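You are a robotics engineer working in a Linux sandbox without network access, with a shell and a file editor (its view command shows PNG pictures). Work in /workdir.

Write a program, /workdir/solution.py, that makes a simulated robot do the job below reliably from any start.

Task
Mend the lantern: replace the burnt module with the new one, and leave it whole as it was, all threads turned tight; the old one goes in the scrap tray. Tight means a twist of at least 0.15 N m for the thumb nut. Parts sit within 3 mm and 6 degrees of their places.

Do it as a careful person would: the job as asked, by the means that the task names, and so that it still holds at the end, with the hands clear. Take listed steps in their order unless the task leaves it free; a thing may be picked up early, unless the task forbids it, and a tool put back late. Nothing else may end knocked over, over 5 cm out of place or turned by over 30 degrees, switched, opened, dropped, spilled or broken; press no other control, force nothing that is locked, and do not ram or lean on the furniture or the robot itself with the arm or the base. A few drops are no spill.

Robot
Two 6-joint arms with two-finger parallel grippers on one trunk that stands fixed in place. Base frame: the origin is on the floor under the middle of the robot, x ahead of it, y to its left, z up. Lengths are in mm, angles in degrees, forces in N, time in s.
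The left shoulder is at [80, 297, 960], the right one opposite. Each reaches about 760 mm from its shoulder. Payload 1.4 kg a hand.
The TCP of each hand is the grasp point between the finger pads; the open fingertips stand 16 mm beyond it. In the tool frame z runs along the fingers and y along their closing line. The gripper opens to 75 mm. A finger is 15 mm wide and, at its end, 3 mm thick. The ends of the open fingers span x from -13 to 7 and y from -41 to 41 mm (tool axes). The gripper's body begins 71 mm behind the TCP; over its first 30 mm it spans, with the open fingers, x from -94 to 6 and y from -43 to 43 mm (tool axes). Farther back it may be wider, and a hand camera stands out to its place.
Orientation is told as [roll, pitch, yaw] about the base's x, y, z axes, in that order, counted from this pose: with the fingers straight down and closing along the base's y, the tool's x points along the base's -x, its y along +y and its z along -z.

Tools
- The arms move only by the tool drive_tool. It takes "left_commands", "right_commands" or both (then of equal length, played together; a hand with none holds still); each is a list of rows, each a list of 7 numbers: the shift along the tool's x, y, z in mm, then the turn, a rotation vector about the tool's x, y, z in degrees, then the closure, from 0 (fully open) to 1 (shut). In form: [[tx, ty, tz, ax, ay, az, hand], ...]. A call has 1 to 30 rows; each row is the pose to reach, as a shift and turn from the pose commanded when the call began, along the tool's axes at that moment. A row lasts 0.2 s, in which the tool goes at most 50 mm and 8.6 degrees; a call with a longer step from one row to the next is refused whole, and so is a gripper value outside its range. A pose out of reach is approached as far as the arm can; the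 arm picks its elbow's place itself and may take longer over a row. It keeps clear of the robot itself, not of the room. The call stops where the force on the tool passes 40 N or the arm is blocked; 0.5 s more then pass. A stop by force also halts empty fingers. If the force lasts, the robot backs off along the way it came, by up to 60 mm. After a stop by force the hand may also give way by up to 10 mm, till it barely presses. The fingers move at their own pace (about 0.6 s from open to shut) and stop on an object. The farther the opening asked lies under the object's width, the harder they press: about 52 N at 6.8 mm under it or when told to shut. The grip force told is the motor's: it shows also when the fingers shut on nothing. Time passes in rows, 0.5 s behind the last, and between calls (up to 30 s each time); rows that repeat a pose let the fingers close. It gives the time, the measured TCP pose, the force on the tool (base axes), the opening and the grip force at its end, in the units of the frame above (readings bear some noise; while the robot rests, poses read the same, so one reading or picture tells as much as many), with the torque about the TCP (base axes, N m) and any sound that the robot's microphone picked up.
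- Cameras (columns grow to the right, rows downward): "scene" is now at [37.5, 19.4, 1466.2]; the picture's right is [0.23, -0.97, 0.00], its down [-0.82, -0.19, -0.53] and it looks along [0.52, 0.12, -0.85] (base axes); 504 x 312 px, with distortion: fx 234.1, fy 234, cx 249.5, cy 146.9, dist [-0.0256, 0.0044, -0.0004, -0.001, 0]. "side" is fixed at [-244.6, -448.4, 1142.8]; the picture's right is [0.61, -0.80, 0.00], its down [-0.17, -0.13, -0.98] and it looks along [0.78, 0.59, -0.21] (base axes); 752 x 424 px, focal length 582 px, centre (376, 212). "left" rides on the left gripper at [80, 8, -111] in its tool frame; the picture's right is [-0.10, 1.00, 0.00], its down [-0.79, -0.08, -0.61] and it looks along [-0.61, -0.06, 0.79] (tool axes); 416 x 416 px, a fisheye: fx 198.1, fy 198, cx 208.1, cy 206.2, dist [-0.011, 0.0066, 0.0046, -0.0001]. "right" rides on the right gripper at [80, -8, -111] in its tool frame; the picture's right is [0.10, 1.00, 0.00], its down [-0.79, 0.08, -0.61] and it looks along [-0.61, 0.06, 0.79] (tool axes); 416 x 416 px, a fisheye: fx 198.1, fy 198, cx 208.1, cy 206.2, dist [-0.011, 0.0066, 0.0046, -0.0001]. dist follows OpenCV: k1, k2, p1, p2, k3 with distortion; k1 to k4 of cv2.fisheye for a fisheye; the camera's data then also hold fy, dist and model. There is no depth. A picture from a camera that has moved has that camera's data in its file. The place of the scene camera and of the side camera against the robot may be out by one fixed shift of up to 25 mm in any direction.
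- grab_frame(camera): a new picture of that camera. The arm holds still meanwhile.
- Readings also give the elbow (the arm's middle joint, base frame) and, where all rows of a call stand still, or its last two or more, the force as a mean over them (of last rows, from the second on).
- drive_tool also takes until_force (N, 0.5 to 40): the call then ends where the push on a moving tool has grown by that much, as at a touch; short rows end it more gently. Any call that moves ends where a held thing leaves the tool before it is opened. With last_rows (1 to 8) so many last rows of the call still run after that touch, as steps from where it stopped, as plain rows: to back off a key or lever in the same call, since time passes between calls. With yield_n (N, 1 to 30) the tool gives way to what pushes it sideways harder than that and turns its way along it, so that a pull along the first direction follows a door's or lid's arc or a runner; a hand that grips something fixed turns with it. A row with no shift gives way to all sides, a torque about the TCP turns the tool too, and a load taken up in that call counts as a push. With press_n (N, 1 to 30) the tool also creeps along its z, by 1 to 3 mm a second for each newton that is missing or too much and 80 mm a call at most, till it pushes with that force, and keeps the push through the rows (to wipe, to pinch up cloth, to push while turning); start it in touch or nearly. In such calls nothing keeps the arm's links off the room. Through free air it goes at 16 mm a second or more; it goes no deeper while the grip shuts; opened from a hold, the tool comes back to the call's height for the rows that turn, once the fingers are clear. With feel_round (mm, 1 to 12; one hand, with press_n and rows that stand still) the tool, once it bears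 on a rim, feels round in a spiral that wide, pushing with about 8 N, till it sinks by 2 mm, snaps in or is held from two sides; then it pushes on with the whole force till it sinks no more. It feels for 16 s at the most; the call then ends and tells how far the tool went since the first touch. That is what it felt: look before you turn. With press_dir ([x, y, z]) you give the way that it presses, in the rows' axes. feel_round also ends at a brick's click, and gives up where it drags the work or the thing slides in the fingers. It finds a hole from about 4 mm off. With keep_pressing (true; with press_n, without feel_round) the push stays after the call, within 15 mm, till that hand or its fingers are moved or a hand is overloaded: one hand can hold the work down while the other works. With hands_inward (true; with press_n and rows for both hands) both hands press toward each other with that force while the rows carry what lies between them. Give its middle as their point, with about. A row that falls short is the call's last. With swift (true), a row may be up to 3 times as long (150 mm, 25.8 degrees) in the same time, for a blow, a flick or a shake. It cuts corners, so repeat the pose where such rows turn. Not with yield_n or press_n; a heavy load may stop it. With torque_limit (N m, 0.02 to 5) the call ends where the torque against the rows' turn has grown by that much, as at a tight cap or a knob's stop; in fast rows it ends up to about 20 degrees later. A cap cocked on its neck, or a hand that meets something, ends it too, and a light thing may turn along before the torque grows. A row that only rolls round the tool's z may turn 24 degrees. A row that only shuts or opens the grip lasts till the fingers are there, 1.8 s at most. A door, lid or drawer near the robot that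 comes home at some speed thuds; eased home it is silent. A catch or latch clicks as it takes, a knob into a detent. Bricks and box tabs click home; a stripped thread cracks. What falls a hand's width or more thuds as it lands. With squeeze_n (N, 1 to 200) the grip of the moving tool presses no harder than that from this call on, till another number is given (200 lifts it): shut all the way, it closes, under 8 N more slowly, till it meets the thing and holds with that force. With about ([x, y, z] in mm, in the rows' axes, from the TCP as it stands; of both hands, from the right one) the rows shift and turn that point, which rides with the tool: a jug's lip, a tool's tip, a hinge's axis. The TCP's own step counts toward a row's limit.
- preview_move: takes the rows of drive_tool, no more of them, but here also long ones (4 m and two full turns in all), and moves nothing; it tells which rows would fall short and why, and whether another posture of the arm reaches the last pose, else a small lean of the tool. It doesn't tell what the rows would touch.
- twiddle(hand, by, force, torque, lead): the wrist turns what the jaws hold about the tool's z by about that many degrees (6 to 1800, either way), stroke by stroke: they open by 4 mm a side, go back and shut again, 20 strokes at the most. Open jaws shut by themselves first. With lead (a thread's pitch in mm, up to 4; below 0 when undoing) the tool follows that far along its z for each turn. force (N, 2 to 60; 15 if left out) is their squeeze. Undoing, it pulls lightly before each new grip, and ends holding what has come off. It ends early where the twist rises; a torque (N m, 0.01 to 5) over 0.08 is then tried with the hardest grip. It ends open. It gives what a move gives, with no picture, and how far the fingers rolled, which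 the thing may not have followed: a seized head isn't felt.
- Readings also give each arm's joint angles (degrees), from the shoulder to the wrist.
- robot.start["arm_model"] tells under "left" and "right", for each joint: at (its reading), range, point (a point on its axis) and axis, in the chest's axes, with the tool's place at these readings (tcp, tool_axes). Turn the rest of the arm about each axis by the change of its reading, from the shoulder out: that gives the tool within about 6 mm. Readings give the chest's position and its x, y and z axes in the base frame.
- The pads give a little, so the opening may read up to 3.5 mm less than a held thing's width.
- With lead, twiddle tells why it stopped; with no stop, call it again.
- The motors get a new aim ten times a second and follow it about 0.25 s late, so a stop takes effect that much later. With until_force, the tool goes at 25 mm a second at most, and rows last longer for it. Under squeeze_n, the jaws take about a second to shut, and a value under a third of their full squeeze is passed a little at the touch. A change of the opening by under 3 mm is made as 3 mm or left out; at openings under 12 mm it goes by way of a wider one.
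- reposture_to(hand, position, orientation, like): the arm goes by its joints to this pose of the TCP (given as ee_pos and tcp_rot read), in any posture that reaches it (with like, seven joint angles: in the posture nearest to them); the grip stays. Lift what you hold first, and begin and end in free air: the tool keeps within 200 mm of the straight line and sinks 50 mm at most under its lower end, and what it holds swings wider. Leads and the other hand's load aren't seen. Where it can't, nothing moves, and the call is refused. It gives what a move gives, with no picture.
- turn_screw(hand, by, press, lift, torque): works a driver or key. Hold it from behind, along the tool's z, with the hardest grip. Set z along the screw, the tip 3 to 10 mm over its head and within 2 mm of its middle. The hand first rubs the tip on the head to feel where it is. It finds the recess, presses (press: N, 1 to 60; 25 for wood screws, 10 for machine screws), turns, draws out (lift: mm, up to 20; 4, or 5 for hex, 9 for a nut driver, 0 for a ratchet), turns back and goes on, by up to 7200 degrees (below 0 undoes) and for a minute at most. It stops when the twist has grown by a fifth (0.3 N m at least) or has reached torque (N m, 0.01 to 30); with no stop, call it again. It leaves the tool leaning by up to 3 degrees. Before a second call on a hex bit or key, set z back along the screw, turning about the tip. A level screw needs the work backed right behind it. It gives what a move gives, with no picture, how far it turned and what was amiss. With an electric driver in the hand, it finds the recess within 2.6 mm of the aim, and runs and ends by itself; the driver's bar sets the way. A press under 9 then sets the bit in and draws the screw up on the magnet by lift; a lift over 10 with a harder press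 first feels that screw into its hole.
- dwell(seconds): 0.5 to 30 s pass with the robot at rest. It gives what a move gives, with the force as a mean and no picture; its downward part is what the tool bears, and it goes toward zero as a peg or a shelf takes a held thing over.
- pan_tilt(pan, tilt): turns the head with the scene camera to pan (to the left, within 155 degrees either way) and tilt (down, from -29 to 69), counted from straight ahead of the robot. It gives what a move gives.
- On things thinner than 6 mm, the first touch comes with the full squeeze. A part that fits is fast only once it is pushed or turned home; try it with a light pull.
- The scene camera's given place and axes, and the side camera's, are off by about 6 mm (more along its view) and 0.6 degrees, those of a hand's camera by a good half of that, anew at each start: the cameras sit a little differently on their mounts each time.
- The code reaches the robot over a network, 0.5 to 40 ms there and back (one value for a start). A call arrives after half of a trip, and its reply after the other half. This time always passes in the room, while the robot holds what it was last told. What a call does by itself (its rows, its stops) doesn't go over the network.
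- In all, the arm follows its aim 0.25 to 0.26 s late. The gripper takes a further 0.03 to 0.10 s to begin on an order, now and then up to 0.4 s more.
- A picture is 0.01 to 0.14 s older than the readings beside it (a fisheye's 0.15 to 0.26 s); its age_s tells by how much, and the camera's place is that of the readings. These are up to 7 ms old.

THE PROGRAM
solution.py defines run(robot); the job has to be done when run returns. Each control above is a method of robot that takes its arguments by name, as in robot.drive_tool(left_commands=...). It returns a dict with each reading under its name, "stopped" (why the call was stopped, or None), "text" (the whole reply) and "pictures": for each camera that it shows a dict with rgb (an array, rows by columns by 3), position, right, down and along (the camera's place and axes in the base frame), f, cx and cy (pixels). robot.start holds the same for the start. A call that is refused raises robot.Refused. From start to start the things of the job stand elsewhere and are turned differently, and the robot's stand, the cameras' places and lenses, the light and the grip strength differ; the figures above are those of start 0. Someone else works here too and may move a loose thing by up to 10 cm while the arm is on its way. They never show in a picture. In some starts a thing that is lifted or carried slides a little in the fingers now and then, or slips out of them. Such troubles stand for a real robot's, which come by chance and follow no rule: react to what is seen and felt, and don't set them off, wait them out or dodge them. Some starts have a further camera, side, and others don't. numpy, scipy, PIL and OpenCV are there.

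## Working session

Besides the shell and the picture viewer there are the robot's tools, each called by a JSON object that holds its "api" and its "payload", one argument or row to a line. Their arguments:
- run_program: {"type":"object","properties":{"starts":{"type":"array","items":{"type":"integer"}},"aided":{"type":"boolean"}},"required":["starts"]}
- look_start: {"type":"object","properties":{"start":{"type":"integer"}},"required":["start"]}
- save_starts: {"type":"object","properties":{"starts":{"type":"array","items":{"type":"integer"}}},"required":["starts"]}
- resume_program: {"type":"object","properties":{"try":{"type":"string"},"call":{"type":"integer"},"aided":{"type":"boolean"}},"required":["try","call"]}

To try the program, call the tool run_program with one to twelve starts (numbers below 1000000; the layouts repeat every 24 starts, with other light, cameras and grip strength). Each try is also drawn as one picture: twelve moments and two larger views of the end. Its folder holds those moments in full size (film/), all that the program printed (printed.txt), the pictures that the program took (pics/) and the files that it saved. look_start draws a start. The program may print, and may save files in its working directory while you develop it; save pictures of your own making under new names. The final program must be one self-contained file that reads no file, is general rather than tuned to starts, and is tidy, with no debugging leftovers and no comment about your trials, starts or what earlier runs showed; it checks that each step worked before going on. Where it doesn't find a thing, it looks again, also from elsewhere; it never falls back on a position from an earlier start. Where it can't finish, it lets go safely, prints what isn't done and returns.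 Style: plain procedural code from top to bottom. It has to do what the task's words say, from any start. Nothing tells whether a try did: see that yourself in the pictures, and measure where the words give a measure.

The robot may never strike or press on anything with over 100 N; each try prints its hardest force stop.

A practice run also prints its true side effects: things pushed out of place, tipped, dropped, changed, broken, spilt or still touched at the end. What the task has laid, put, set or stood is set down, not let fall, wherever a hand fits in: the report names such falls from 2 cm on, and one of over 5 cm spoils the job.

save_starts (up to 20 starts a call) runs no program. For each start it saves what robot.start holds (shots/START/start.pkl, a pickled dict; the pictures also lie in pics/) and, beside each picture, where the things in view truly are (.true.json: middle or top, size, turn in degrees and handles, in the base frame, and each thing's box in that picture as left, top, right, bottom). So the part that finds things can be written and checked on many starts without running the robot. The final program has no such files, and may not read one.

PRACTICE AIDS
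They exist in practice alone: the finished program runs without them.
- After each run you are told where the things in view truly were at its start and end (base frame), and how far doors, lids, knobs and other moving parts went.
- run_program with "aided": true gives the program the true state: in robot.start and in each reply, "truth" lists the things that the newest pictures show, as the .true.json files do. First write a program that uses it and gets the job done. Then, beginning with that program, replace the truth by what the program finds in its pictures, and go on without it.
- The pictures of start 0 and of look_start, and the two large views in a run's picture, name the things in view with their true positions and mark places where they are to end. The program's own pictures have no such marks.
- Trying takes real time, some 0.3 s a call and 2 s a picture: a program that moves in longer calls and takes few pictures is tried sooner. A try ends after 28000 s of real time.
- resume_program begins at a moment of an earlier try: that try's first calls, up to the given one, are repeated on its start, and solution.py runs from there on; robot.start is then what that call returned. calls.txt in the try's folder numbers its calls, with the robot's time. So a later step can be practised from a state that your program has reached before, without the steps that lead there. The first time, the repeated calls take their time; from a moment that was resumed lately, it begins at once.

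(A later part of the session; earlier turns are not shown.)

```bash
cd /workdir; ls; ls src w runs; wc -l src/* w/*.py; cat src/0_head.py src/a_geo.py
```

```text
__pycache__
pics
runs
shots
solution.py
src
start0
w
runs:
003_start0
004_start0
005_start0
005_start18
006_start0
007_start0
008_start0
009_start0
010_start0
011_start0
012_start0
013_start0
014_start0
015_start0
016_start0
017_start0
018_start0
019_start0

src:
0_head.py
a_geo.py
b_arm.py
c_cam.py
d_see.py

w:
__pycache__
a.png
b.png
c.png
cal1.pkl
cal1.py
cal2.py
cal3.py
cal4.py
cal5.py
cal6.py
cal7.py
d.png
dev.py
dump.py
e.png
e1.py
e10.py
e11.py
e2.py
e3.py
e4.py
e5.py
e6.py
e7.py
e8.py
e9.py
ehead.py
ex.py
f.png
kin0.py
km.py
lib.py
mk.sh
mont.py
off.py
p48.png
p56.png
p58.png
p60.png
p65.png
p75.png
summ.py
t1.py
tab.py
vis0.py
    25 src/0_head.py
    84 src/a_geo.py
   157 src/b_arm.py
   196 src/c_cam.py
    58 src/d_see.py
    72 w/cal1.py
    21 w/cal2.py
    54 w/cal3.py
    17 w/cal4.py
    22 w/cal5.py
    47 w/cal6.py
    17 w/cal7.py
    34 w/dev.py
     7 w/dump.py
    33 w/e1.py
    32 w/e10.py
    49 w/e11.py
    26 w/e2.py
    47 w/e3.py
    24 w/e4.py
    51 w/e5.py
    37 w/e6.py
    43 w/e7.py
    45 w/e8.py
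    40 w/e9.py
    36 w/ehead.py
    55 w/ex.py
    24 w/kin0.py
    15 w/km.py
   554 w/lib.py
    16 w/mont.py
    22 w/off.py
    12 w/summ.py
    15 w/t1.py
    15 w/tab.py
    78 w/vis0.py
  2080 total
"""Mends the lantern."""
from types import SimpleNamespace as Box

import cv2
import numpy as np
from scipy.spatial.transform import Rotation

BENCH = 740.0
CELL = 4.0
GRID = np.dstack(np.meshgrid(np.arange(100, 900, CELL), np.arange(-700, 700, CELL), indexing="ij"))
FINGERS_DOWN = np.diag([-1.0, 1.0, -1.0])
JOINTS = [0, 1, 3, 4, 5, 6]
JOINT_FRICTION = np.array([0.2, 0.7, 0.48, 0.38, 0.45, 0.4])
GEAR_PLAY = np.array([0.2, 0, 0, 0, 0, 0.7])
WRIST_TIPPING = -0.5
FULL_OPENING = 75.0
FINGER = np.array([(-34.8, 1.2, -17.9), (-18.6, 0.1, 0.5), (-9.1, 0.1, 11.4), (-4.7, 0.0, 15.4), (4.5, 0.25, 16.0),
                   (5.5, 2.7, 15.9), (5.4, 7.65, -11.25), (5.2, 19.4, -38.7), (5.75, 23.55, -50.3)])
GRIPPER_EDGE = np.array([(5, y, -58) for y in range(-60, 61, 20)] + [(5, 90, -110), (60, 60, -200), (60, -60, -200), (5, -90, -110)], float)


class Trouble(Exception):
    pass


# ---------------------------------------------------------------- geometry

def turn(vector):
    """Rotation matrix of a rotation vector in degrees."""
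    return cv2.Rodrigues(np.radians(np.asarray(vector, float)))[0]


def turn_of(matrix):
    return Rotation.from_matrix(matrix).as_rotvec(degrees=True)


def pose(place=(0, 0, 0), axes=None):
    T = np.eye(4)
    T[:3, 3] = place
    if axes is not None:
        T[:3, :3] = axes
    return T


def upright(x, y, z, yaw=0.0):
    return pose([x, y, z], turn([0, 0, yaw]))


def inv(T):
    return pose(-T[:3, :3].T @ T[:3, 3], T[:3, :3].T)


def put(T, points):
    return np.asarray(points, float) @ T[:3, :3].T + T[:3, 3]


def squared(matrix):
    u, _, v = np.linalg.svd(matrix)
    return u @ v


def wrap(angle, period=360.0):
    return (angle + period / 2) % period - period / 2


def bearing(vector):
    return float(np.degrees(np.arctan2(vector[1], vector[0])))


def yaw_of(T):
    return bearing(T[:2, 0])


def tilt_of(T):
    return float(np.degrees(np.arccos(np.clip(T[2, 2], -1, 1))))


def tool_pose(place, yaw, lean=0.0):
    """The tool pointing down, its fingertips leaning forward by lean."""
    return pose(place, turn([0, 0, yaw]) @ turn([0, -lean, 0]) @ FINGERS_DOWN)


def tool_yaw(T):
    return wrap(bearing(T[:2, 1]) - 90)


def between(A, B, share):
    return pose(A[:3, 3] + share * (B[:3, 3] - A[:3, 3]),
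                turn(share * turn_of(B[:3, :3] @ A[:3, :3].T)) @ A[:3, :3])


def ramp(value, zero, one):
    return np.clip((value - zero) / (one - zero), 0, 1).astype(np.float32)


def prism(rings, at=(0, 0)):
    """Corner points of a convex solid, from rings of (z, half length, half width, corner radius)."""
    angle = np.radians(np.concatenate([np.linspace(0, 90, 10) + 90 * i for i in range(4)]))
    sx, sy = np.repeat([1, -1, -1, 1], 10), np.repeat([1, 1, -1, -1], 10)
    return np.vstack([np.column_stack([at[0] + sx * (a - r) + r * np.cos(angle),
                                       at[1] + sy * (b - r) + r * np.sin(angle), np.full(40, z)])
                      for z, a, b, r in rings])


def lathe(rings, at=(0, 0)):
    """Corner points of a convex round solid, from rings of (z, radius)."""
    return prism([(z, r, r, r) for z, r in rings], at)
```

```bash
cd /workdir; cat src/b_arm.py src/c_cam.py
```

```text
# ---------------------------------------------------------------- the arm

def make_arm(job, side):
    model = job.robot.start["arm_model"][side]
    chest = np.array(job.reading["chest position"], float)
    axes = np.array(model["axis"], float)[JOINTS]
    raw = job.robot.start["pictures"][side]
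    arm = Box(side=side, axes=axes / np.linalg.norm(axes, axis=1)[:, None],
              points=np.array(model["point"], float)[JOINTS] + chest,
              at=np.array(model["at"], float)[JOINTS], limits=np.array(model["range"], float)[JOINTS],
              home=pose(model["tcp"] + chest, squared(np.array(model["tool_axes"], float).T)),
              offset=np.zeros(6), friction=JOINT_FRICTION.copy(), sense=np.zeros(6), bias=np.zeros(6), closure=0.0,
              travel=np.zeros(6), spread=np.diag([1.2] * 6 + [1.0] * 3) ** 2)
    arm.mount = inv(read_pose(job, arm)) @ camera_place(raw)
    arm.command = forward(arm, joints(job, arm))
    return arm


def read_pose(job, arm):
    angles = Rotation.from_euler("xyz", job.reading[arm.side + "_tcp_rot"], degrees=True)
    return pose(job.reading[arm.side + "_ee_pos"], angles.as_matrix() @ FINGERS_DOWN)


def joints(job, arm):
    """The joint readings, refined by the finer reading of the tool's place."""
    coarse = np.array(job.reading[arm.side + "_joint angles"], float)[JOINTS]
    T, jacobian = forward(arm, coarse, True)
    miss = read_pose(job, arm)[:3, 3] - T[:3, 3]
    lever = np.radians(jacobian[:3])
    return coarse + np.linalg.solve(lever.T @ lever + 10 * np.eye(6), lever.T @ miss)


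def opening(job, arm):
    return float(job.reading[arm.side + "_opening"])


def forward(arm, q, with_jacobian=False):
    T, axes, points = np.eye(4), [], []
    for axis, point, angle in zip(arm.axes, arm.points, q - arm.at):
        axes.append(T[:3, :3] @ axis)
        points.append(put(T, point))
        R = turn(axis * angle)
        T = T @ pose(point - R @ point, R)
    T = T @ arm.home
    if with_jacobian:
        return T, np.vstack([np.cross(axes, T[:3, 3] - np.array(points)).T, np.transpose(axes)])
    return T


def inverse(arm, T, seed=None):
    """Joint angles for a tool pose, or None if there are none."""
    if seed is None:
        way = outward(arm, T[:3, 3])
        seed = [way * arm.axes[0, 2], 40, 75, 65, 90, -wrap(tool_yaw(T) - way) * arm.axes[0, 2]]
    q = np.array(seed, float)
    for _ in range(25):
        now, jacobian = forward(arm, q, True)
        miss = np.r_[T[:3, 3] - now[:3, 3], cv2.Rodrigues(T[:3, :3] @ now[:3, :3].T)[0][:, 0]]
        step = np.degrees(np.linalg.lstsq(jacobian, miss, rcond=None)[0])
        q += step * min(1, 20 / (np.abs(step).max() + 1e-9))
        if np.abs(step).max() < 0.02:
            return q
    return None


def headroom(arm, q):
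    """How many degrees the joints stay inside their ranges."""
    return min((q - arm.limits[:, 0]).min(), (arm.limits[:, 1] - q).min())


def slack(arm, q, sense):
    """What the gears' play adds to the joint readings: some links trail their motors, and the wrist tips over."""
    play = -sense * GEAR_PLAY
    play[4] = WRIST_TIPPING * (0.7 * np.tanh(q[5] / 15) + 0.3 * np.sin(np.radians(q[5])))
    return play


def true_joints(job, arm):
    q = joints(job, arm)
    return q + arm.offset + slack(arm, q, arm.sense)


def true_pose(job, arm):
    return forward(arm, true_joints(job, arm))


def send(job, arm, poses, closures, **options):
    """Drives through commanded poses; returns False if the robot cut the move short."""
    steps, last, limit = [], arm.command, 3 if options.get("swift") else 1
    for T, closure in zip(poses, closures):
        gap = inv(last) @ T
        count = int(max(np.linalg.norm(gap[:3, 3]) / 49, np.linalg.norm(turn_of(gap[:3, :3])) / 8.5) / limit) + 1
        steps += [(between(last, T, (i + 1) / count), closure) for i in range(count)]
        last = T
    for first in range(0, len(steps), 30):
        chunk, origin = steps[first:first + 30], inv(arm.command)
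        rows = [[*(origin @ T)[:3, 3].tolist(), *turn_of((origin @ T)[:3, :3]).tolist(), float(closure)]
                for T, closure in chunk]
        job.reading = job.robot.drive_tool(**{arm.side + "_commands": rows}, **options)
        arm.command, arm.closure = chunk[-1]
        trace(job, arm, rows)
        if job.reading["stopped"] or "short by" in job.reading["text"]:
            arm.command = forward(arm, joints(job, arm))
            return False
    return True


def follow(job, arm, path, closures=None, learn=False, **options):
    """Moves the true tool along a path, leading each joint by what its friction holds back."""
    last = true_joints(job, arm)
    lead, sense, poses = np.zeros(6), arm.sense, []
    for T in path:
        q = inverse(arm, T, last)
        if q is None or headroom(arm, q) < -4:
            raise Trouble("a pose is out of the arm's reach")
        moves = np.abs(q - last) > 0.04
        lead, sense = np.where(moves, np.sign(q - last), lead), np.where(moves, np.sign(q - last), sense)
        arm.travel += np.abs(q - last) * moves
        last = np.where(moves, q, last)
        q = q - arm.offset - slack(arm, q, sense)
        poses.append(forward(arm, np.clip(q + arm.bias + lead * arm.friction, *(arm.limits.T + [[0.3], [-0.3]]))))
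    arm.sense = sense
    whole = send(job, arm, poses, [arm.closure] * len(path) if closures is None else closures, **options)
    arm.miss = q - joints(job, arm)
    if learn and whole:
        miss = np.clip(arm.miss, -0.6, 0.6) * np.abs(lead)
        arm.bias += 0.2 * miss
        arm.friction = np.clip(arm.friction + 0.15 * miss * lead, 0.3 * JOINT_FRICTION, 2 * JOINT_FRICTION)
    return whole


def outward(arm, place):
    """The yaw of the tool at which the wrist's roll is in the middle of its range."""
    return bearing(np.asarray(place)[:2] - arm.points[0, :2])


def line(arm, A, B, step=35.0):
    """Poses along a straight line, with the wrist rolling the way that its range allows."""
    a, b = (outward(arm, T[:3, 3]) + wrap(tool_yaw(T) - outward(arm, T[:3, 3])) for T in (A, B))
    A, B = (pose(T[:3, 3], turn([0, 0, -yaw]) @ T[:3, :3]) for T, yaw in ((A, a), (B, b)))
    angle = np.hypot(b - a, np.linalg.norm(turn_of(B[:3, :3] @ A[:3, :3].T)))
    count = int(max(np.linalg.norm(B[:3, 3] - A[:3, 3]) / step, angle / 7.5)) + 1
    shares = np.arange(1, count + 1) / count
    return [pose(T[:3, 3], turn([0, 0, a + share * (b - a)]) @ T[:3, :3])
            for share, T in ((share, between(A, B, share)) for share in shares)]


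def move(job, arm, T, width=None, step=35.0, rest=1, learn=True, **options):
    path = line(arm, true_pose(job, arm), T, step) + [T] * rest
    closure = arm.closure if width is None else 1 - width / FULL_OPENING
    return follow(job, arm, path, [closure] * len(path), learn, **options)


def set_grip(job, arm, width, rows=1, **options):
    return send(job, arm, [arm.command] * rows, [1 - width / FULL_OPENING] * rows, **options)


# ---------------------------------------------------------------- pictures

def camera_place(raw):
    return pose(raw["position"], squared(np.column_stack([raw["right"], raw["down"], raw["along"]])))


def develop(raw):
    """A picture with its lens, and maps that tell how far each pixel is of a colour."""
    rgb = cv2.GaussianBlur(raw["rgb"].astype(np.float32), (0, 0), 0.6)
    pic = Box(rgb=rgb, raw=raw["rgb"], focal=np.array([raw["f"], raw.get("fy", raw["f"])]), centre=np.array([raw["cx"], raw["cy"]]),
              lens=np.array(raw.get("dist", np.zeros(5))), fisheye=raw.get("model") == "fisheye",
              place=camera_place(raw))
    r, g, b = np.moveaxis(rgb, 2, 0)
    total = r + g + b + 12
    pic.green = ramp((g - r) / total, 0.04, 0.10)
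    pic.orange = ramp((r - g) / total, 0.07, 0.15) * ramp((g - b) / total, 0.03, 0.08) * ramp(total, 90, 130)
    pic.level = np.median(g[pic.green > 0.9]) if (pic.green > 0.9).any() else 130.0
    pic.dark = ramp(np.maximum(r, g) / pic.level, 0.85, 0.65) * (1 - pic.green) * (1 - pic.orange)
    pic.coloured = np.maximum(pic.green, pic.orange)
    pic.pale = ramp(rgb.min(2) / pic.level, 0.58, 1.3)
    pic.yellow = (np.minimum(r, g) - b) / total
    pic.not_pale, pic.not_orange, pic.not_green = 1 - pic.pale, 1 - pic.orange, 1 - pic.green
    return pic


def project(pic, points):
    """Pixels of points in the camera's frame."""
    x, y, z, k = points[..., 0], points[..., 1], points[..., 2], pic.lens
    if pic.fisheye:
        radius = np.hypot(x, y) + 1e-9
        angle = np.arctan2(radius, z)
        s = angle * angle
        scale = angle * (1 + s * (k[0] + s * (k[1] + s * (k[2] + s * k[3])))) / radius
        u, v = x * scale, y * scale
    else:
        x, y = x / np.maximum(z, 1), y / np.maximum(z, 1)
        s = np.minimum(x * x + y * y, 4)
        scale = 1 + s * (k[0] + s * (k[1] + s * k[4]))
        u = x * scale + 2 * k[2] * x * y + k[3] * (s + 2 * x * x)
        v = y * scale + k[2] * (s + 2 * y * y) + 2 * k[3] * x * y
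    return np.stack([u, v], -1) * pic.focal + pic.centre


def sample(image, pixels):
    grid = np.atleast_2d(pixels).astype(np.float32)
    grid = grid[None] if grid.ndim == 2 else grid
    values = cv2.remap(image, grid[..., 0], grid[..., 1], cv2.INTER_LINEAR, borderMode=cv2.BORDER_CONSTANT)
    return values[0] if np.ndim(pixels) < 3 else values


def paint(pic, pixels, grow=0):
    mask = np.zeros(pic.rgb.shape[:2], np.uint8)
    polygon = [np.round(np.clip(pixels, -2000, 2000) * 8).astype(np.int32)]
    cv2.fillPoly(mask, polygon, 1, shift=3)
    if grow:
        cv2.polylines(mask, polygon, True, 1, 2 * grow, shift=3)
    return mask.astype(np.float32)


def outline(pic, T, solid):
    """Points along the silhouette of a convex solid, their pixels and their outward normals."""
    points = put(T, solid)
    ahead = points.mean(0) / np.linalg.norm(points.mean(0))
    across = np.cross([0, 1, 0], ahead)
    across /= np.linalg.norm(across)
    flat = np.column_stack([points @ across, points @ np.cross(ahead, across)]) / np.maximum(points @ ahead, 1)[:, None]
    hull = cv2.convexHull((flat * 1000).astype(np.float32), returnPoints=False)[:, 0]
    hull = np.r_[hull, hull[0]]
    length = np.r_[0, np.cumsum(np.linalg.norm(np.diff(project(pic, points[hull]), axis=0), axis=1) + 1e-6)]
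    marks = np.linspace(0, length[-1], int(np.clip(length[-1] / 2.5, 24, 300)), endpoint=False)
    rim = np.column_stack([np.interp(marks, length, solid[hull, i]) for i in range(3)])
    pixels = project(pic, put(T, rim))
    return rim, pixels, normals_of(np.roll(pixels, -1, 0) - np.roll(pixels, 1, 0))


def normals_of(tangents):
    return np.column_stack([tangents[:, 1], -tangents[:, 0]]) / (np.linalg.norm(tangents, axis=1)[:, None] + 1e-9)


def find_edges(pic, pixels, normals, inside, outside, reach):
    """Along each normal, the place where the one colour gives way to the other, and its trust."""
    along = np.arange(-reach - 3, reach + 3.01, 0.5)
    grid = pixels[:, None] + along[None, :, None] * normals[:, None]
    colour, count = sample(pic.rgb, grid), len(along) - 12
    match = sample(inside, grid)[:, 1:1 + count] * sample(outside, grid)[:, 11:11 + count]
    slope = np.linalg.norm(colour[:, 8:8 + count] - colour[:, 4:4 + count], axis=2)
    best = (match * slope / (1 + (along[6:-6] / (reach + 1)) ** 2)).argmax(1)
    each = np.arange(len(pixels))
    window = colour[each[:, None], best[:, None] + np.arange(13)]
    beyond = window[:, 10:].mean(1)
    contrast = window[:, :3].mean(1) - beyond
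    share = np.einsum("ijk,ik->ij", window - beyond[:, None], contrast) / ((contrast ** 2).sum(1)[:, None] + 1e-6)
    fine = 0.5 * (share[:, 3:10].sum(1) - 3.5)
    trust = match[each, best] * ramp(np.linalg.norm(contrast, axis=1), 15, 40) * (np.abs(fine) < 1.2)
    return pixels + (along[6 + best] + fine)[:, None] * normals, trust


def find_ridges(pic, pixels, normals, reach):
    """Along each normal, the middle of a thin pale line, and its trust."""
    along = np.arange(-reach - 4, reach + 4.01, 0.5)
    shade = sample(pic.rgb.min(2) / pic.level, pixels[:, None] + along[None, :, None] * normals[:, None])
    core = (shade[:, 6:-10] + shade[:, 8:-8] + shade[:, 10:-6]) / 3
    height = core - np.maximum(shade[:, :-16], shade[:, 16:])
    best = (height / (1 + (along[8:-8] / (reach + 1)) ** 2)).argmax(1)
    each = np.arange(len(pixels))
    window = shade[each[:, None], best[:, None] + np.arange(17)]
    window = np.maximum(window - window[:, 8:9] + 0.6 * np.abs(height[each, best])[:, None], 0)[:, 2:-2]
    fine = 0.5 * (window @ np.arange(-6, 7)) / (window.sum(1) + 1e-6)
    return pixels + (along[8 + best] + fine)[:, None] * normals, ramp(height[each, best], 0.06, 0.2)


def fit_edges(pic, place_of, measure, spread, reaches):
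    """Fits the numbers x so that the model at place_of(x) lies on the picture's edges.

    measure(T, reach) gives model points, edge pixels, normals and trust; spread is the covariance of x before the fit.
    """
    x, prior = np.zeros(len(spread)), np.linalg.inv(spread)
    for reach in reaches:
        points, edges, normals, trust = measure(place_of(x), reach)

        def misses(values):
            return ((project(pic, put(place_of(values), points)) - edges) * normals).sum(1)

        slopes = np.column_stack([(misses(x + 0.01 * unit) - misses(x - 0.01 * unit)) / 0.02 for unit in np.eye(len(x))])
        for width in (reach, reach / 3, reach / 4):
            miss = misses(x)
            weight = 2 * trust / (1 + (miss / width) ** 2)
            normal = slopes.T @ (slopes * weight[:, None]) + prior
            x = x - np.linalg.solve(normal, slopes.T @ (weight * miss) + prior @ x)
    miss = misses(x)
    return Box(x=x, T=place_of(x), support=float((trust * (np.abs(miss) < 0.8)).sum()), count=len(miss),
               rms=float(np.sqrt((weight * miss ** 2).sum() / (weight.sum() + 1e-9))), spread=np.linalg.inv(normal))


def solid_edges(pic, T, faces, reach, hidden=None):
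    """Edges of solids given as (points, colour inside, colour outside, weight), the nearer ones last."""
    cover = np.zeros(pic.rgb.shape[:2], np.float32) if hidden is None else hidden
    found = []
    for solid, inside, outside, weight in reversed(faces):
        rim, pixels, normals = outline(pic, T, solid)
        if weight:
            if inside == "glass":
                edges, trust = find_ridges(pic, pixels, normals, reach)
            else:
                edges, trust = find_edges(pic, pixels, normals, getattr(pic, inside), getattr(pic, outside), reach)
            found.append((rim, edges, normals, weight * trust * (sample(cover, pixels) < 0.5)))
        cover = np.maximum(cover, paint(pic, pixels, 2))
    return [np.concatenate(column) for column in zip(*found)]


def finger_edge(width):
    """Points along both fingers' outlines in the tool's frame, and the way the outline runs there."""
    counts = [10, 8, 4, 2, 2, 10, 14, 5]
    points = np.vstack([a + np.outer((np.arange(n) + 0.5) / n, b - a) for a, b, n in zip(FINGER, FINGER[1:], counts)])
    ways = np.repeat(np.diff(FINGER, axis=0), counts, 0)
    points, mirror = points + [0, width / 2, 0], np.array([1, -1, 1])
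    return np.vstack([points, points * mirror]), np.vstack([ways, -ways * mirror])


def finger_mask(pic, arm, width):
    """Where the gripper hides the room in its own camera."""
    seen = inv(arm.mount)
    mask = paint(pic, project(pic, put(seen, GRIPPER_EDGE)), 2)
    for side in (1, -1):
        rim = np.vstack([[-70, 0, -50], FINGER, [5, 30, -70], [5, 0, -75]]) + [0, width / 2, 0]
        mask = np.maximum(mask, paint(pic, project(pic, put(seen, rim * [1, side, 1])), 2))
    return mask


def look(job, arm):
    """A picture from the hand's camera, with the tool's pose as far as it is known."""
    reply = job.robot.grab_frame(camera=arm.side)
    pic = develop(reply["pictures"][arm.side])
    pic.tool, pic.width = true_pose(job, arm), opening(job, arm)
    pic.place = pic.tool @ arm.mount
    pic.hidden = finger_mask(pic, arm, pic.width)
    keep(job, arm, reply, pic)
    return pic


def fit_mount(arm, pic):
    """Finds how the camera sits on the hand from the outline of the open fingers."""
    points, ways = finger_edge(pic.width)
    nominal = arm.mount[:3, :3]
    place = np.array([80, 8 if arm.side == "left" else -8, -111.3])

    def measure(T, reach):
        pixels = project(pic, put(T, points))
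        normals = normals_of(project(pic, put(T, points + 0.01 * ways)) - pixels)
        edges, trust = find_edges(pic, pixels, normals, pic.dark, pic.coloured, reach)
        return points, edges, normals, trust

    return fit_edges(pic, lambda x: inv(pose(place + x[:3], turn(x[3:]) @ nominal)), measure,
                     np.diag([4, 4, 4, 0.3, 0.3, 0.3]) ** 2, (14, 9, 6, 4, 3, 2))
```

```bash
cd /workdir; cat src/d_see.py w/dev.py w/mk.sh w/ehead.py w/e11.py
```

```text
def sight(job, arm, thing, faces, stray=None, reaches=(12, 7, 4, 2.5), pic=None, enough=40):
    """Looks at a thing that stands on the bench, and corrects its place and the arm's joint offsets together.

    stray tells how far (mm, degrees) it may have moved since this arm's last look; None if it was left alone.
    """
    pic = pic or look(job, arm)
    spread = arm.spread.copy()
    spread[:6, :6] += np.diag(0.04 ** 2 + 0.25 ** 2 * np.minimum(arm.travel / 15, 1))
    if stray:
        spread[6:], spread[:, 6:] = 0, 0
        spread[6:, 6:] = np.diag([stray[0], stray[0], stray[1]]) ** 2
    q = true_joints(job, arm)

    def place_of(x):
        return inv(forward(arm, q + x[:6]) @ arm.mount) @ thing.pose @ upright(x[6], x[7], 0, x[8])

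    fit = fit_edges(pic, place_of, lambda T, reach: solid_edges(pic, T, faces, reach, pic.hidden), spread, reaches)
    seen(job, arm, thing, pic, fit)
    if fit.support < enough:
        return False
    arm.offset, arm.spread, arm.travel = arm.offset + fit.x[:6], fit.spread, np.zeros(6)
    thing.pose = thing.pose @ upright(fit.x[6], fit.x[7], 0, fit.x[8])
    return True


def sight_held(job, arm, part, pic, slip=1.5, reaches=(8, 5, 3, 2.5)):
    """Finds how a part sits between the fingers; slip is how far (mm, degrees) it may have shifted."""
    seen_from_tool = inv(arm.mount)
    fit = fit_edges(pic, lambda x: seen_from_tool @ pose(x[:3], turn(x[3:])) @ part.held,
                    lambda T, reach: solid_edges(pic, T, part.faces, reach, pic.hidden),
                    np.diag([slip, 0.6, slip, 0.4, slip, 0.5]) ** 2, reaches)
    seen_held(job, arm, part, pic, fit)
    if fit.support < part.enough:
        return False
    part.held = arm.mount @ fit.T
    for solid, *_ in part.faces:
        pic.hidden = np.maximum(pic.hidden, paint(pic, outline(pic, fit.T, solid)[1], 2))
    return True


def stripe_turn(pic, T):
    """By how much the module at T is turned, up to quarter turns: its pin holes lie under the gaps between its strips."""
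    offsets = np.radians(np.arange(-54, 55, 3.0))
    angles = offsets + np.radians(bearing(inv(T)[:3, 3]))
    points = np.array([np.column_stack([7 * np.cos(angles), 7 * np.sin(angles), np.full(len(angles), z)]) for z in range(16, 31, 2)])
    yellow = sample(pic.yellow, project(pic, put(T, points))).mean(0)
    waves = np.column_stack([np.cos(4 * angles), np.sin(4 * angles), np.ones(len(angles)), offsets ** 2])
    return bearing(-np.linalg.lstsq(waves, yellow, rcond=None)[0]) / 4


def plan_view(pic, image, z=BENCH):
    """A picture's map of the level z: one cell for each point of GRID."""
    points = put(inv(pic.place), np.dstack([GRID, np.full(GRID.shape[:2], z)]))
    pixels = project(pic, points)
    pixels[points[..., 2] < 0.3 * np.linalg.norm(points, axis=2)] = -10
    return sample(image, pixels)


# development helpers, appended to the library for experiments
import pickle, time, os
np.set_printoptions(precision=2,suppress=True,linewidth=190)
_LOG=[None,0,0]
def say(*a):
    if _LOG[0] is None: _LOG[0]=open('log.txt','w')
    print(*[round(float(v),2) if isinstance(v,(float,np.floating)) else v for v in a],file=_LOG[0],flush=True)
def trace(job,arm,rows):
    r=job.reading;h=arm.side;_LOG[1]+=1
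    extra=[l for l in r['text'].split('\n') if not l.startswith(('left_','right_','t:','chest','head','left joints','right joints'))]
    T=true_pose(job,arm)
    say('  .',_LOG[1],'t',r['t'],len(rows),h[0],T[:3,3].round(1),round(tool_yaw(T),1),'F',r[h+'_ft_force'],r[h+'_wrist_torque'],'o',r[h+'_opening'],r[h+'_grasp_force'],extra or '')
def keep(job,arm,reply,pic):
    _LOG[1]+=1;_LOG[2]=_LOG[1];job.truth=reply.get('truth',[])
    os.makedirs('k',exist_ok=True);pic.n=_LOG[1]
    pickle.dump(dict(raw=list(reply['pictures'].values())[0],truth=job.truth,reading=job.reading,arm=arm and dict(vars(arm)),tool=getattr(pic,'tool',None),width=getattr(pic,'width',None)),open('k/%03d.pkl'%_LOG[1],'wb'))
def truth(job,*names):
    for t in job.truth:
        if t['name'] in names and 'centre' in t: say('      TRUE',t['name'],t['centre'],t['yaw'],t['tilt'],t['foot_top_z'])
def save_state(job,name='state'):
    pickle.dump({k:v for k,v in vars(job).items() if k!='robot'},open('%s.pkl'%name,'wb'));say('STATE',name,'after call',_LOG[1])
def load_state(robot,run,name='state'):
    job=Box(**pickle.load(open(f'/workdir/runs/{run}/{name}.pkl','rb')));job.robot=robot;return job
def now(job,*names):
    job.truth=job.reading.get('truth',[])
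    say('      NOW',*['%s %s %s t%s f%s;'%(t['name'][-6:],','.join(str(int(v)) for v in t['centre']),int(t['yaw']),t['tilt'],int(t['foot_top_z'][0])) for t in job.truth if t['name'] in names and 'centre' in t])
def load_pic_state(robot,run,n):
    d=pickle.load(open(f'/workdir/runs/{run}/k/%03d.pkl'%n,'rb'));_LOG[1]=n
    return Box(robot=robot,reading=d['reading'],arm=Box(**d['arm']))
def seen(job,arm,thing,pic,fit):
    if job is not None: say('  SEE',getattr(pic,'n',0),getattr(thing,'name',''),'rms',fit.rms,'sup',int(fit.support),'/',fit.count,'dq',fit.x[:6],'dW',fit.x[6:],'->',(thing.pose@upright(fit.x[6],fit.x[7],0,fit.x[8]))[:2,3].round(1),round(yaw_of(thing.pose)+fit.x[8],1))
def seen_held(job,arm,part,pic,fit):
    if job is not None:
        H=arm.mount@fit.T;say('  HELD',getattr(pic,'n',0),part.name,'rms',fit.rms,'sup',int(fit.support),'/',fit.count,'dx',fit.x,'at',H[:3,3].round(1),'tilt',round(180-tilt_of(H),1))
#!/bin/bash
# builds an experimental solution.py: library + dev helpers + experiment file
cd /workdir; cat src/0_head.py src/[a-y]_*.py w/dev.py > w/lib.py; cat w/lib.py $1 > solution.py; python3 -m py_compile solution.py
BASE=prism([(z,62.03,36.2,23.9) for z in (6.5,44.5)])
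HOOD=prism([(z,61.6,29.35,23.1) for z in (112.1,115.05)])
NUTS=[lathe([(121.1,12.05),(131,12.05)],(s*47,0)) for s in(-1,1)]
FACES=[(BASE,'orange','green',1),(HOOD,'orange','green',1),(NUTS[0],'dark','coloured',1),(NUTS[1],'dark','coloured',1)]
ALL=('thumb nut','lantern base','lantern hood','lantern globe','cone reflector','burnt module','new module')
def down(job,arm,p,yaw,lean=0,**k):
    return move(job,arm,tool_pose(p,yaw,lean),**k)
def stroke(job,arm,N,z0,z1,a,b,width,wait,**k):
    n=int(abs(b-a)/20)+1
    path=[tool_pose([*N[:2],BENCH+z0],a)]*wait+[tool_pose([*N[:2],BENCH+z0+(z1-z0)*i/n],a+(b-a)*i/n) for i in range(1,n+1)]
    path+=path[-1:]
    return follow(job,arm,path,[1-width/75]*len(path),swift=True,**k)
def here(job,arm):
    T=true_pose(job,arm);return T[:3,3],tool_yaw(T)
def rise(job,arm,z,step=15,**k):
    p,y=here(job,arm);return down(job,arm,[*p[:2],BENCH+z],y,step=step,**k)
def rel(job,arm):
    T=inv(job.L.pose)@true_pose(job,arm);say('     tool in L',T[:3,3].round(1),turn_of(T[:3,:3]@FINGERS_DOWN).round(1))
def park(job,arm,spot,z,width,name,yaw=0):
    down(job,arm,[*spot,740+190],yaw)
    down(job,arm,[*spot,740+z+15],yaw);look(job,arm)
    down(job,arm,[*spot,740+z-2],yaw,step=5,learn=False);now(job,name)
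    set_grip(job,arm,width,3);look(job,arm);now(job,name)
    rise(job,arm,z+50);look(job,arm);rise(job,arm,175,step=35)
BASE=prism([(7.3,62.2,36.25,24.8),(43.4,62.2,36.25,24.8),(46,60.4,34.4,23)])
SEAT=lathe([(46,24.8),(50.4,24.8),(52,23.3)])
TIPS=[(lathe([(117.5,2.5),(128,2.5)],(s*47,0)),'pale','coloured',1) for s in(-1,1)]
BARE=[(BASE,'orange','green',1),(SEAT,'dark','orange',1)]+TIPS
MODULE=[(lathe([(0,20),(11,20)]),'','',0),(lathe([(11,20.1)]),'pale','not_pale',1),(lathe([(11,7),(36,7)]),'','',0),(lathe([(36,7),(40,7)]),'pale','not_pale',1)]
def watch(job,arm,part,faces,stray=(.7,.7),slip=1):
    pic=look(job,arm);assert sight_held(job,arm,part,pic,slip)
    if part.name=='module':
        d=stripe_turn(pic,inv(arm.mount)@part.held);part.held=part.held@upright(0,0,0,d);say('     stripe',d)
    assert sight(job,arm,job.L,faces,stray,pic=pic,enough=25)
    T=inv(job.L.pose)@true_pose(job,arm)@part.held
    say('     PART in L',T[:3,3].round(2),'yaw',yaw_of(T),'tilt',T[:2,2]*57.3);return T
BASE=prism([(z,62.03,36.2,23.9) for z in (6.5,44.5)])
HOOD=prism([(z,61.6,29.35,23.1) for z in (112.1,115.05)])
NUTS=[lathe([(121.1,12.05),(131,12.05)],(s*47,0)) for s in(-1,1)]
FACES=[(BASE,'orange','green',1),(HOOD,'orange','green',1),(NUTS[0],'dark','coloured',1),(NUTS[1],'dark','coloured',1)]
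ALL=('thumb nut','lantern base','lantern hood','lantern globe','cone reflector','burnt module','new module')
def down(job,arm,p,yaw,lean=0,**k):
    return move(job,arm,tool_pose(p,yaw,lean),**k)
def stroke(job,arm,N,z0,z1,a,b,width,wait,**k):
    n=int(abs(b-a)/20)+1
    path=[tool_pose([*N[:2],BENCH+z0],a)]*wait+[tool_pose([*N[:2],BENCH+z0+(z1-z0)*i/n],a+(b-a)*i/n) for i in range(1,n+1)]
    path+=path[-1:]
    return follow(job,arm,path,[1-width/75]*len(path),swift=True,**k)
def here(job,arm):
    T=true_pose(job,arm);return T[:3,3],tool_yaw(T)
def rise(job,arm,z,step=15,**k):
    p,y=here(job,arm);return down(job,arm,[*p[:2],BENCH+z],y,step=step,**k)
def rel(job,arm):
    T=inv(job.L.pose)@true_pose(job,arm);say('     tool in L',T[:3,3].round(1),turn_of(T[:3,:3]@FINGERS_DOWN).round(1))
def park(job,arm,spot,z,width,name,yaw=0):
    down(job,arm,[*spot,740+190],yaw)
    down(job,arm,[*spot,740+z+15],yaw);look(job,arm)
    down(job,arm,[*spot,740+z-2],yaw,step=5,learn=False);now(job,name)
    set_grip(job,arm,width,3);look(job,arm);now(job,name)
    rise(job,arm,z+50);look(job,arm);rise(job,arm,175,step=35)
BASE=prism([(7.3,62.2,36.25,24.8),(43.4,62.2,36.25,24.8),(46,60.4,34.4,23)])
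SEAT=lathe([(46,24.8),(50.4,24.8),(52,23.3)])
TIPS=[(lathe([(117.5,2.5),(128,2.5)],(s*47,0)),'pale','coloured',1) for s in(-1,1)]
BARE=[(BASE,'orange','green',1),(SEAT,'dark','orange',1)]+TIPS
MODULE=[(lathe([(0,20),(11,20)]),'','',0),(lathe([(11,20.1)]),'pale','not_pale',1),(lathe([(11,7),(36,7)]),'','',0),(lathe([(36,7),(40,7)]),'pale','not_pale',1)]
def watch(job,arm,part,faces,stray=(.7,.7),slip=1):
    pic=look(job,arm);assert sight_held(job,arm,part,pic,slip)
    if part.name=='module':
        d=stripe_turn(pic,inv(arm.mount)@part.held);part.held=part.held@upright(0,0,0,d);say('     stripe',d)
    assert sight(job,arm,job.L,faces,stray,pic=pic,enough=25)
    T=inv(job.L.pose)@true_pose(job,arm)@part.held
    say('     PART in L',T[:3,3].round(2),'yaw',yaw_of(T),'tilt',T[:2,2]*57.3);return T
def run(robot):
    job=load_state(robot,'017_start0','held');arm=job.arm;L=job.L;_LOG[1]=222
    M=job.M=Box(name='module',faces=MODULE,enough=20,held=inv(tool_pose([0,0,31],-25))@upright(0,0,0,136-180))
    def at(x,y,z,yaw): return L.pose@upright(x,y,z,yaw)@inv(M.held)
    move(job,arm,at(0,0,150,0));watch(job,arm,M,BARE,(3,3),2)
    move(job,arm,at(0,0,80,0),step=20);watch(job,arm,M,BARE)
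    rng=np.random.default_rng(0)
    for dx,dy,da in [(0,0,0)]*3+[(1,0,0),(-1,0,0),(0,1,0),(0,-1,0),(0,0,5),(0,0,-5),(0,0,90)]:
        say('TRY',dx,dy,da)
        move(job,arm,at(dx,dy,72,da),step=10)
        move(job,arm,at(dx,dy,63,da),step=5);watch(job,arm,M,BARE)
        move(job,arm,at(dx,dy,51,da),step=3,learn=False);watch(job,arm,M,BARE);now(job,'new module','lantern base')
        move(job,arm,at(dx,dy,64,da),step=4,learn=False)
```

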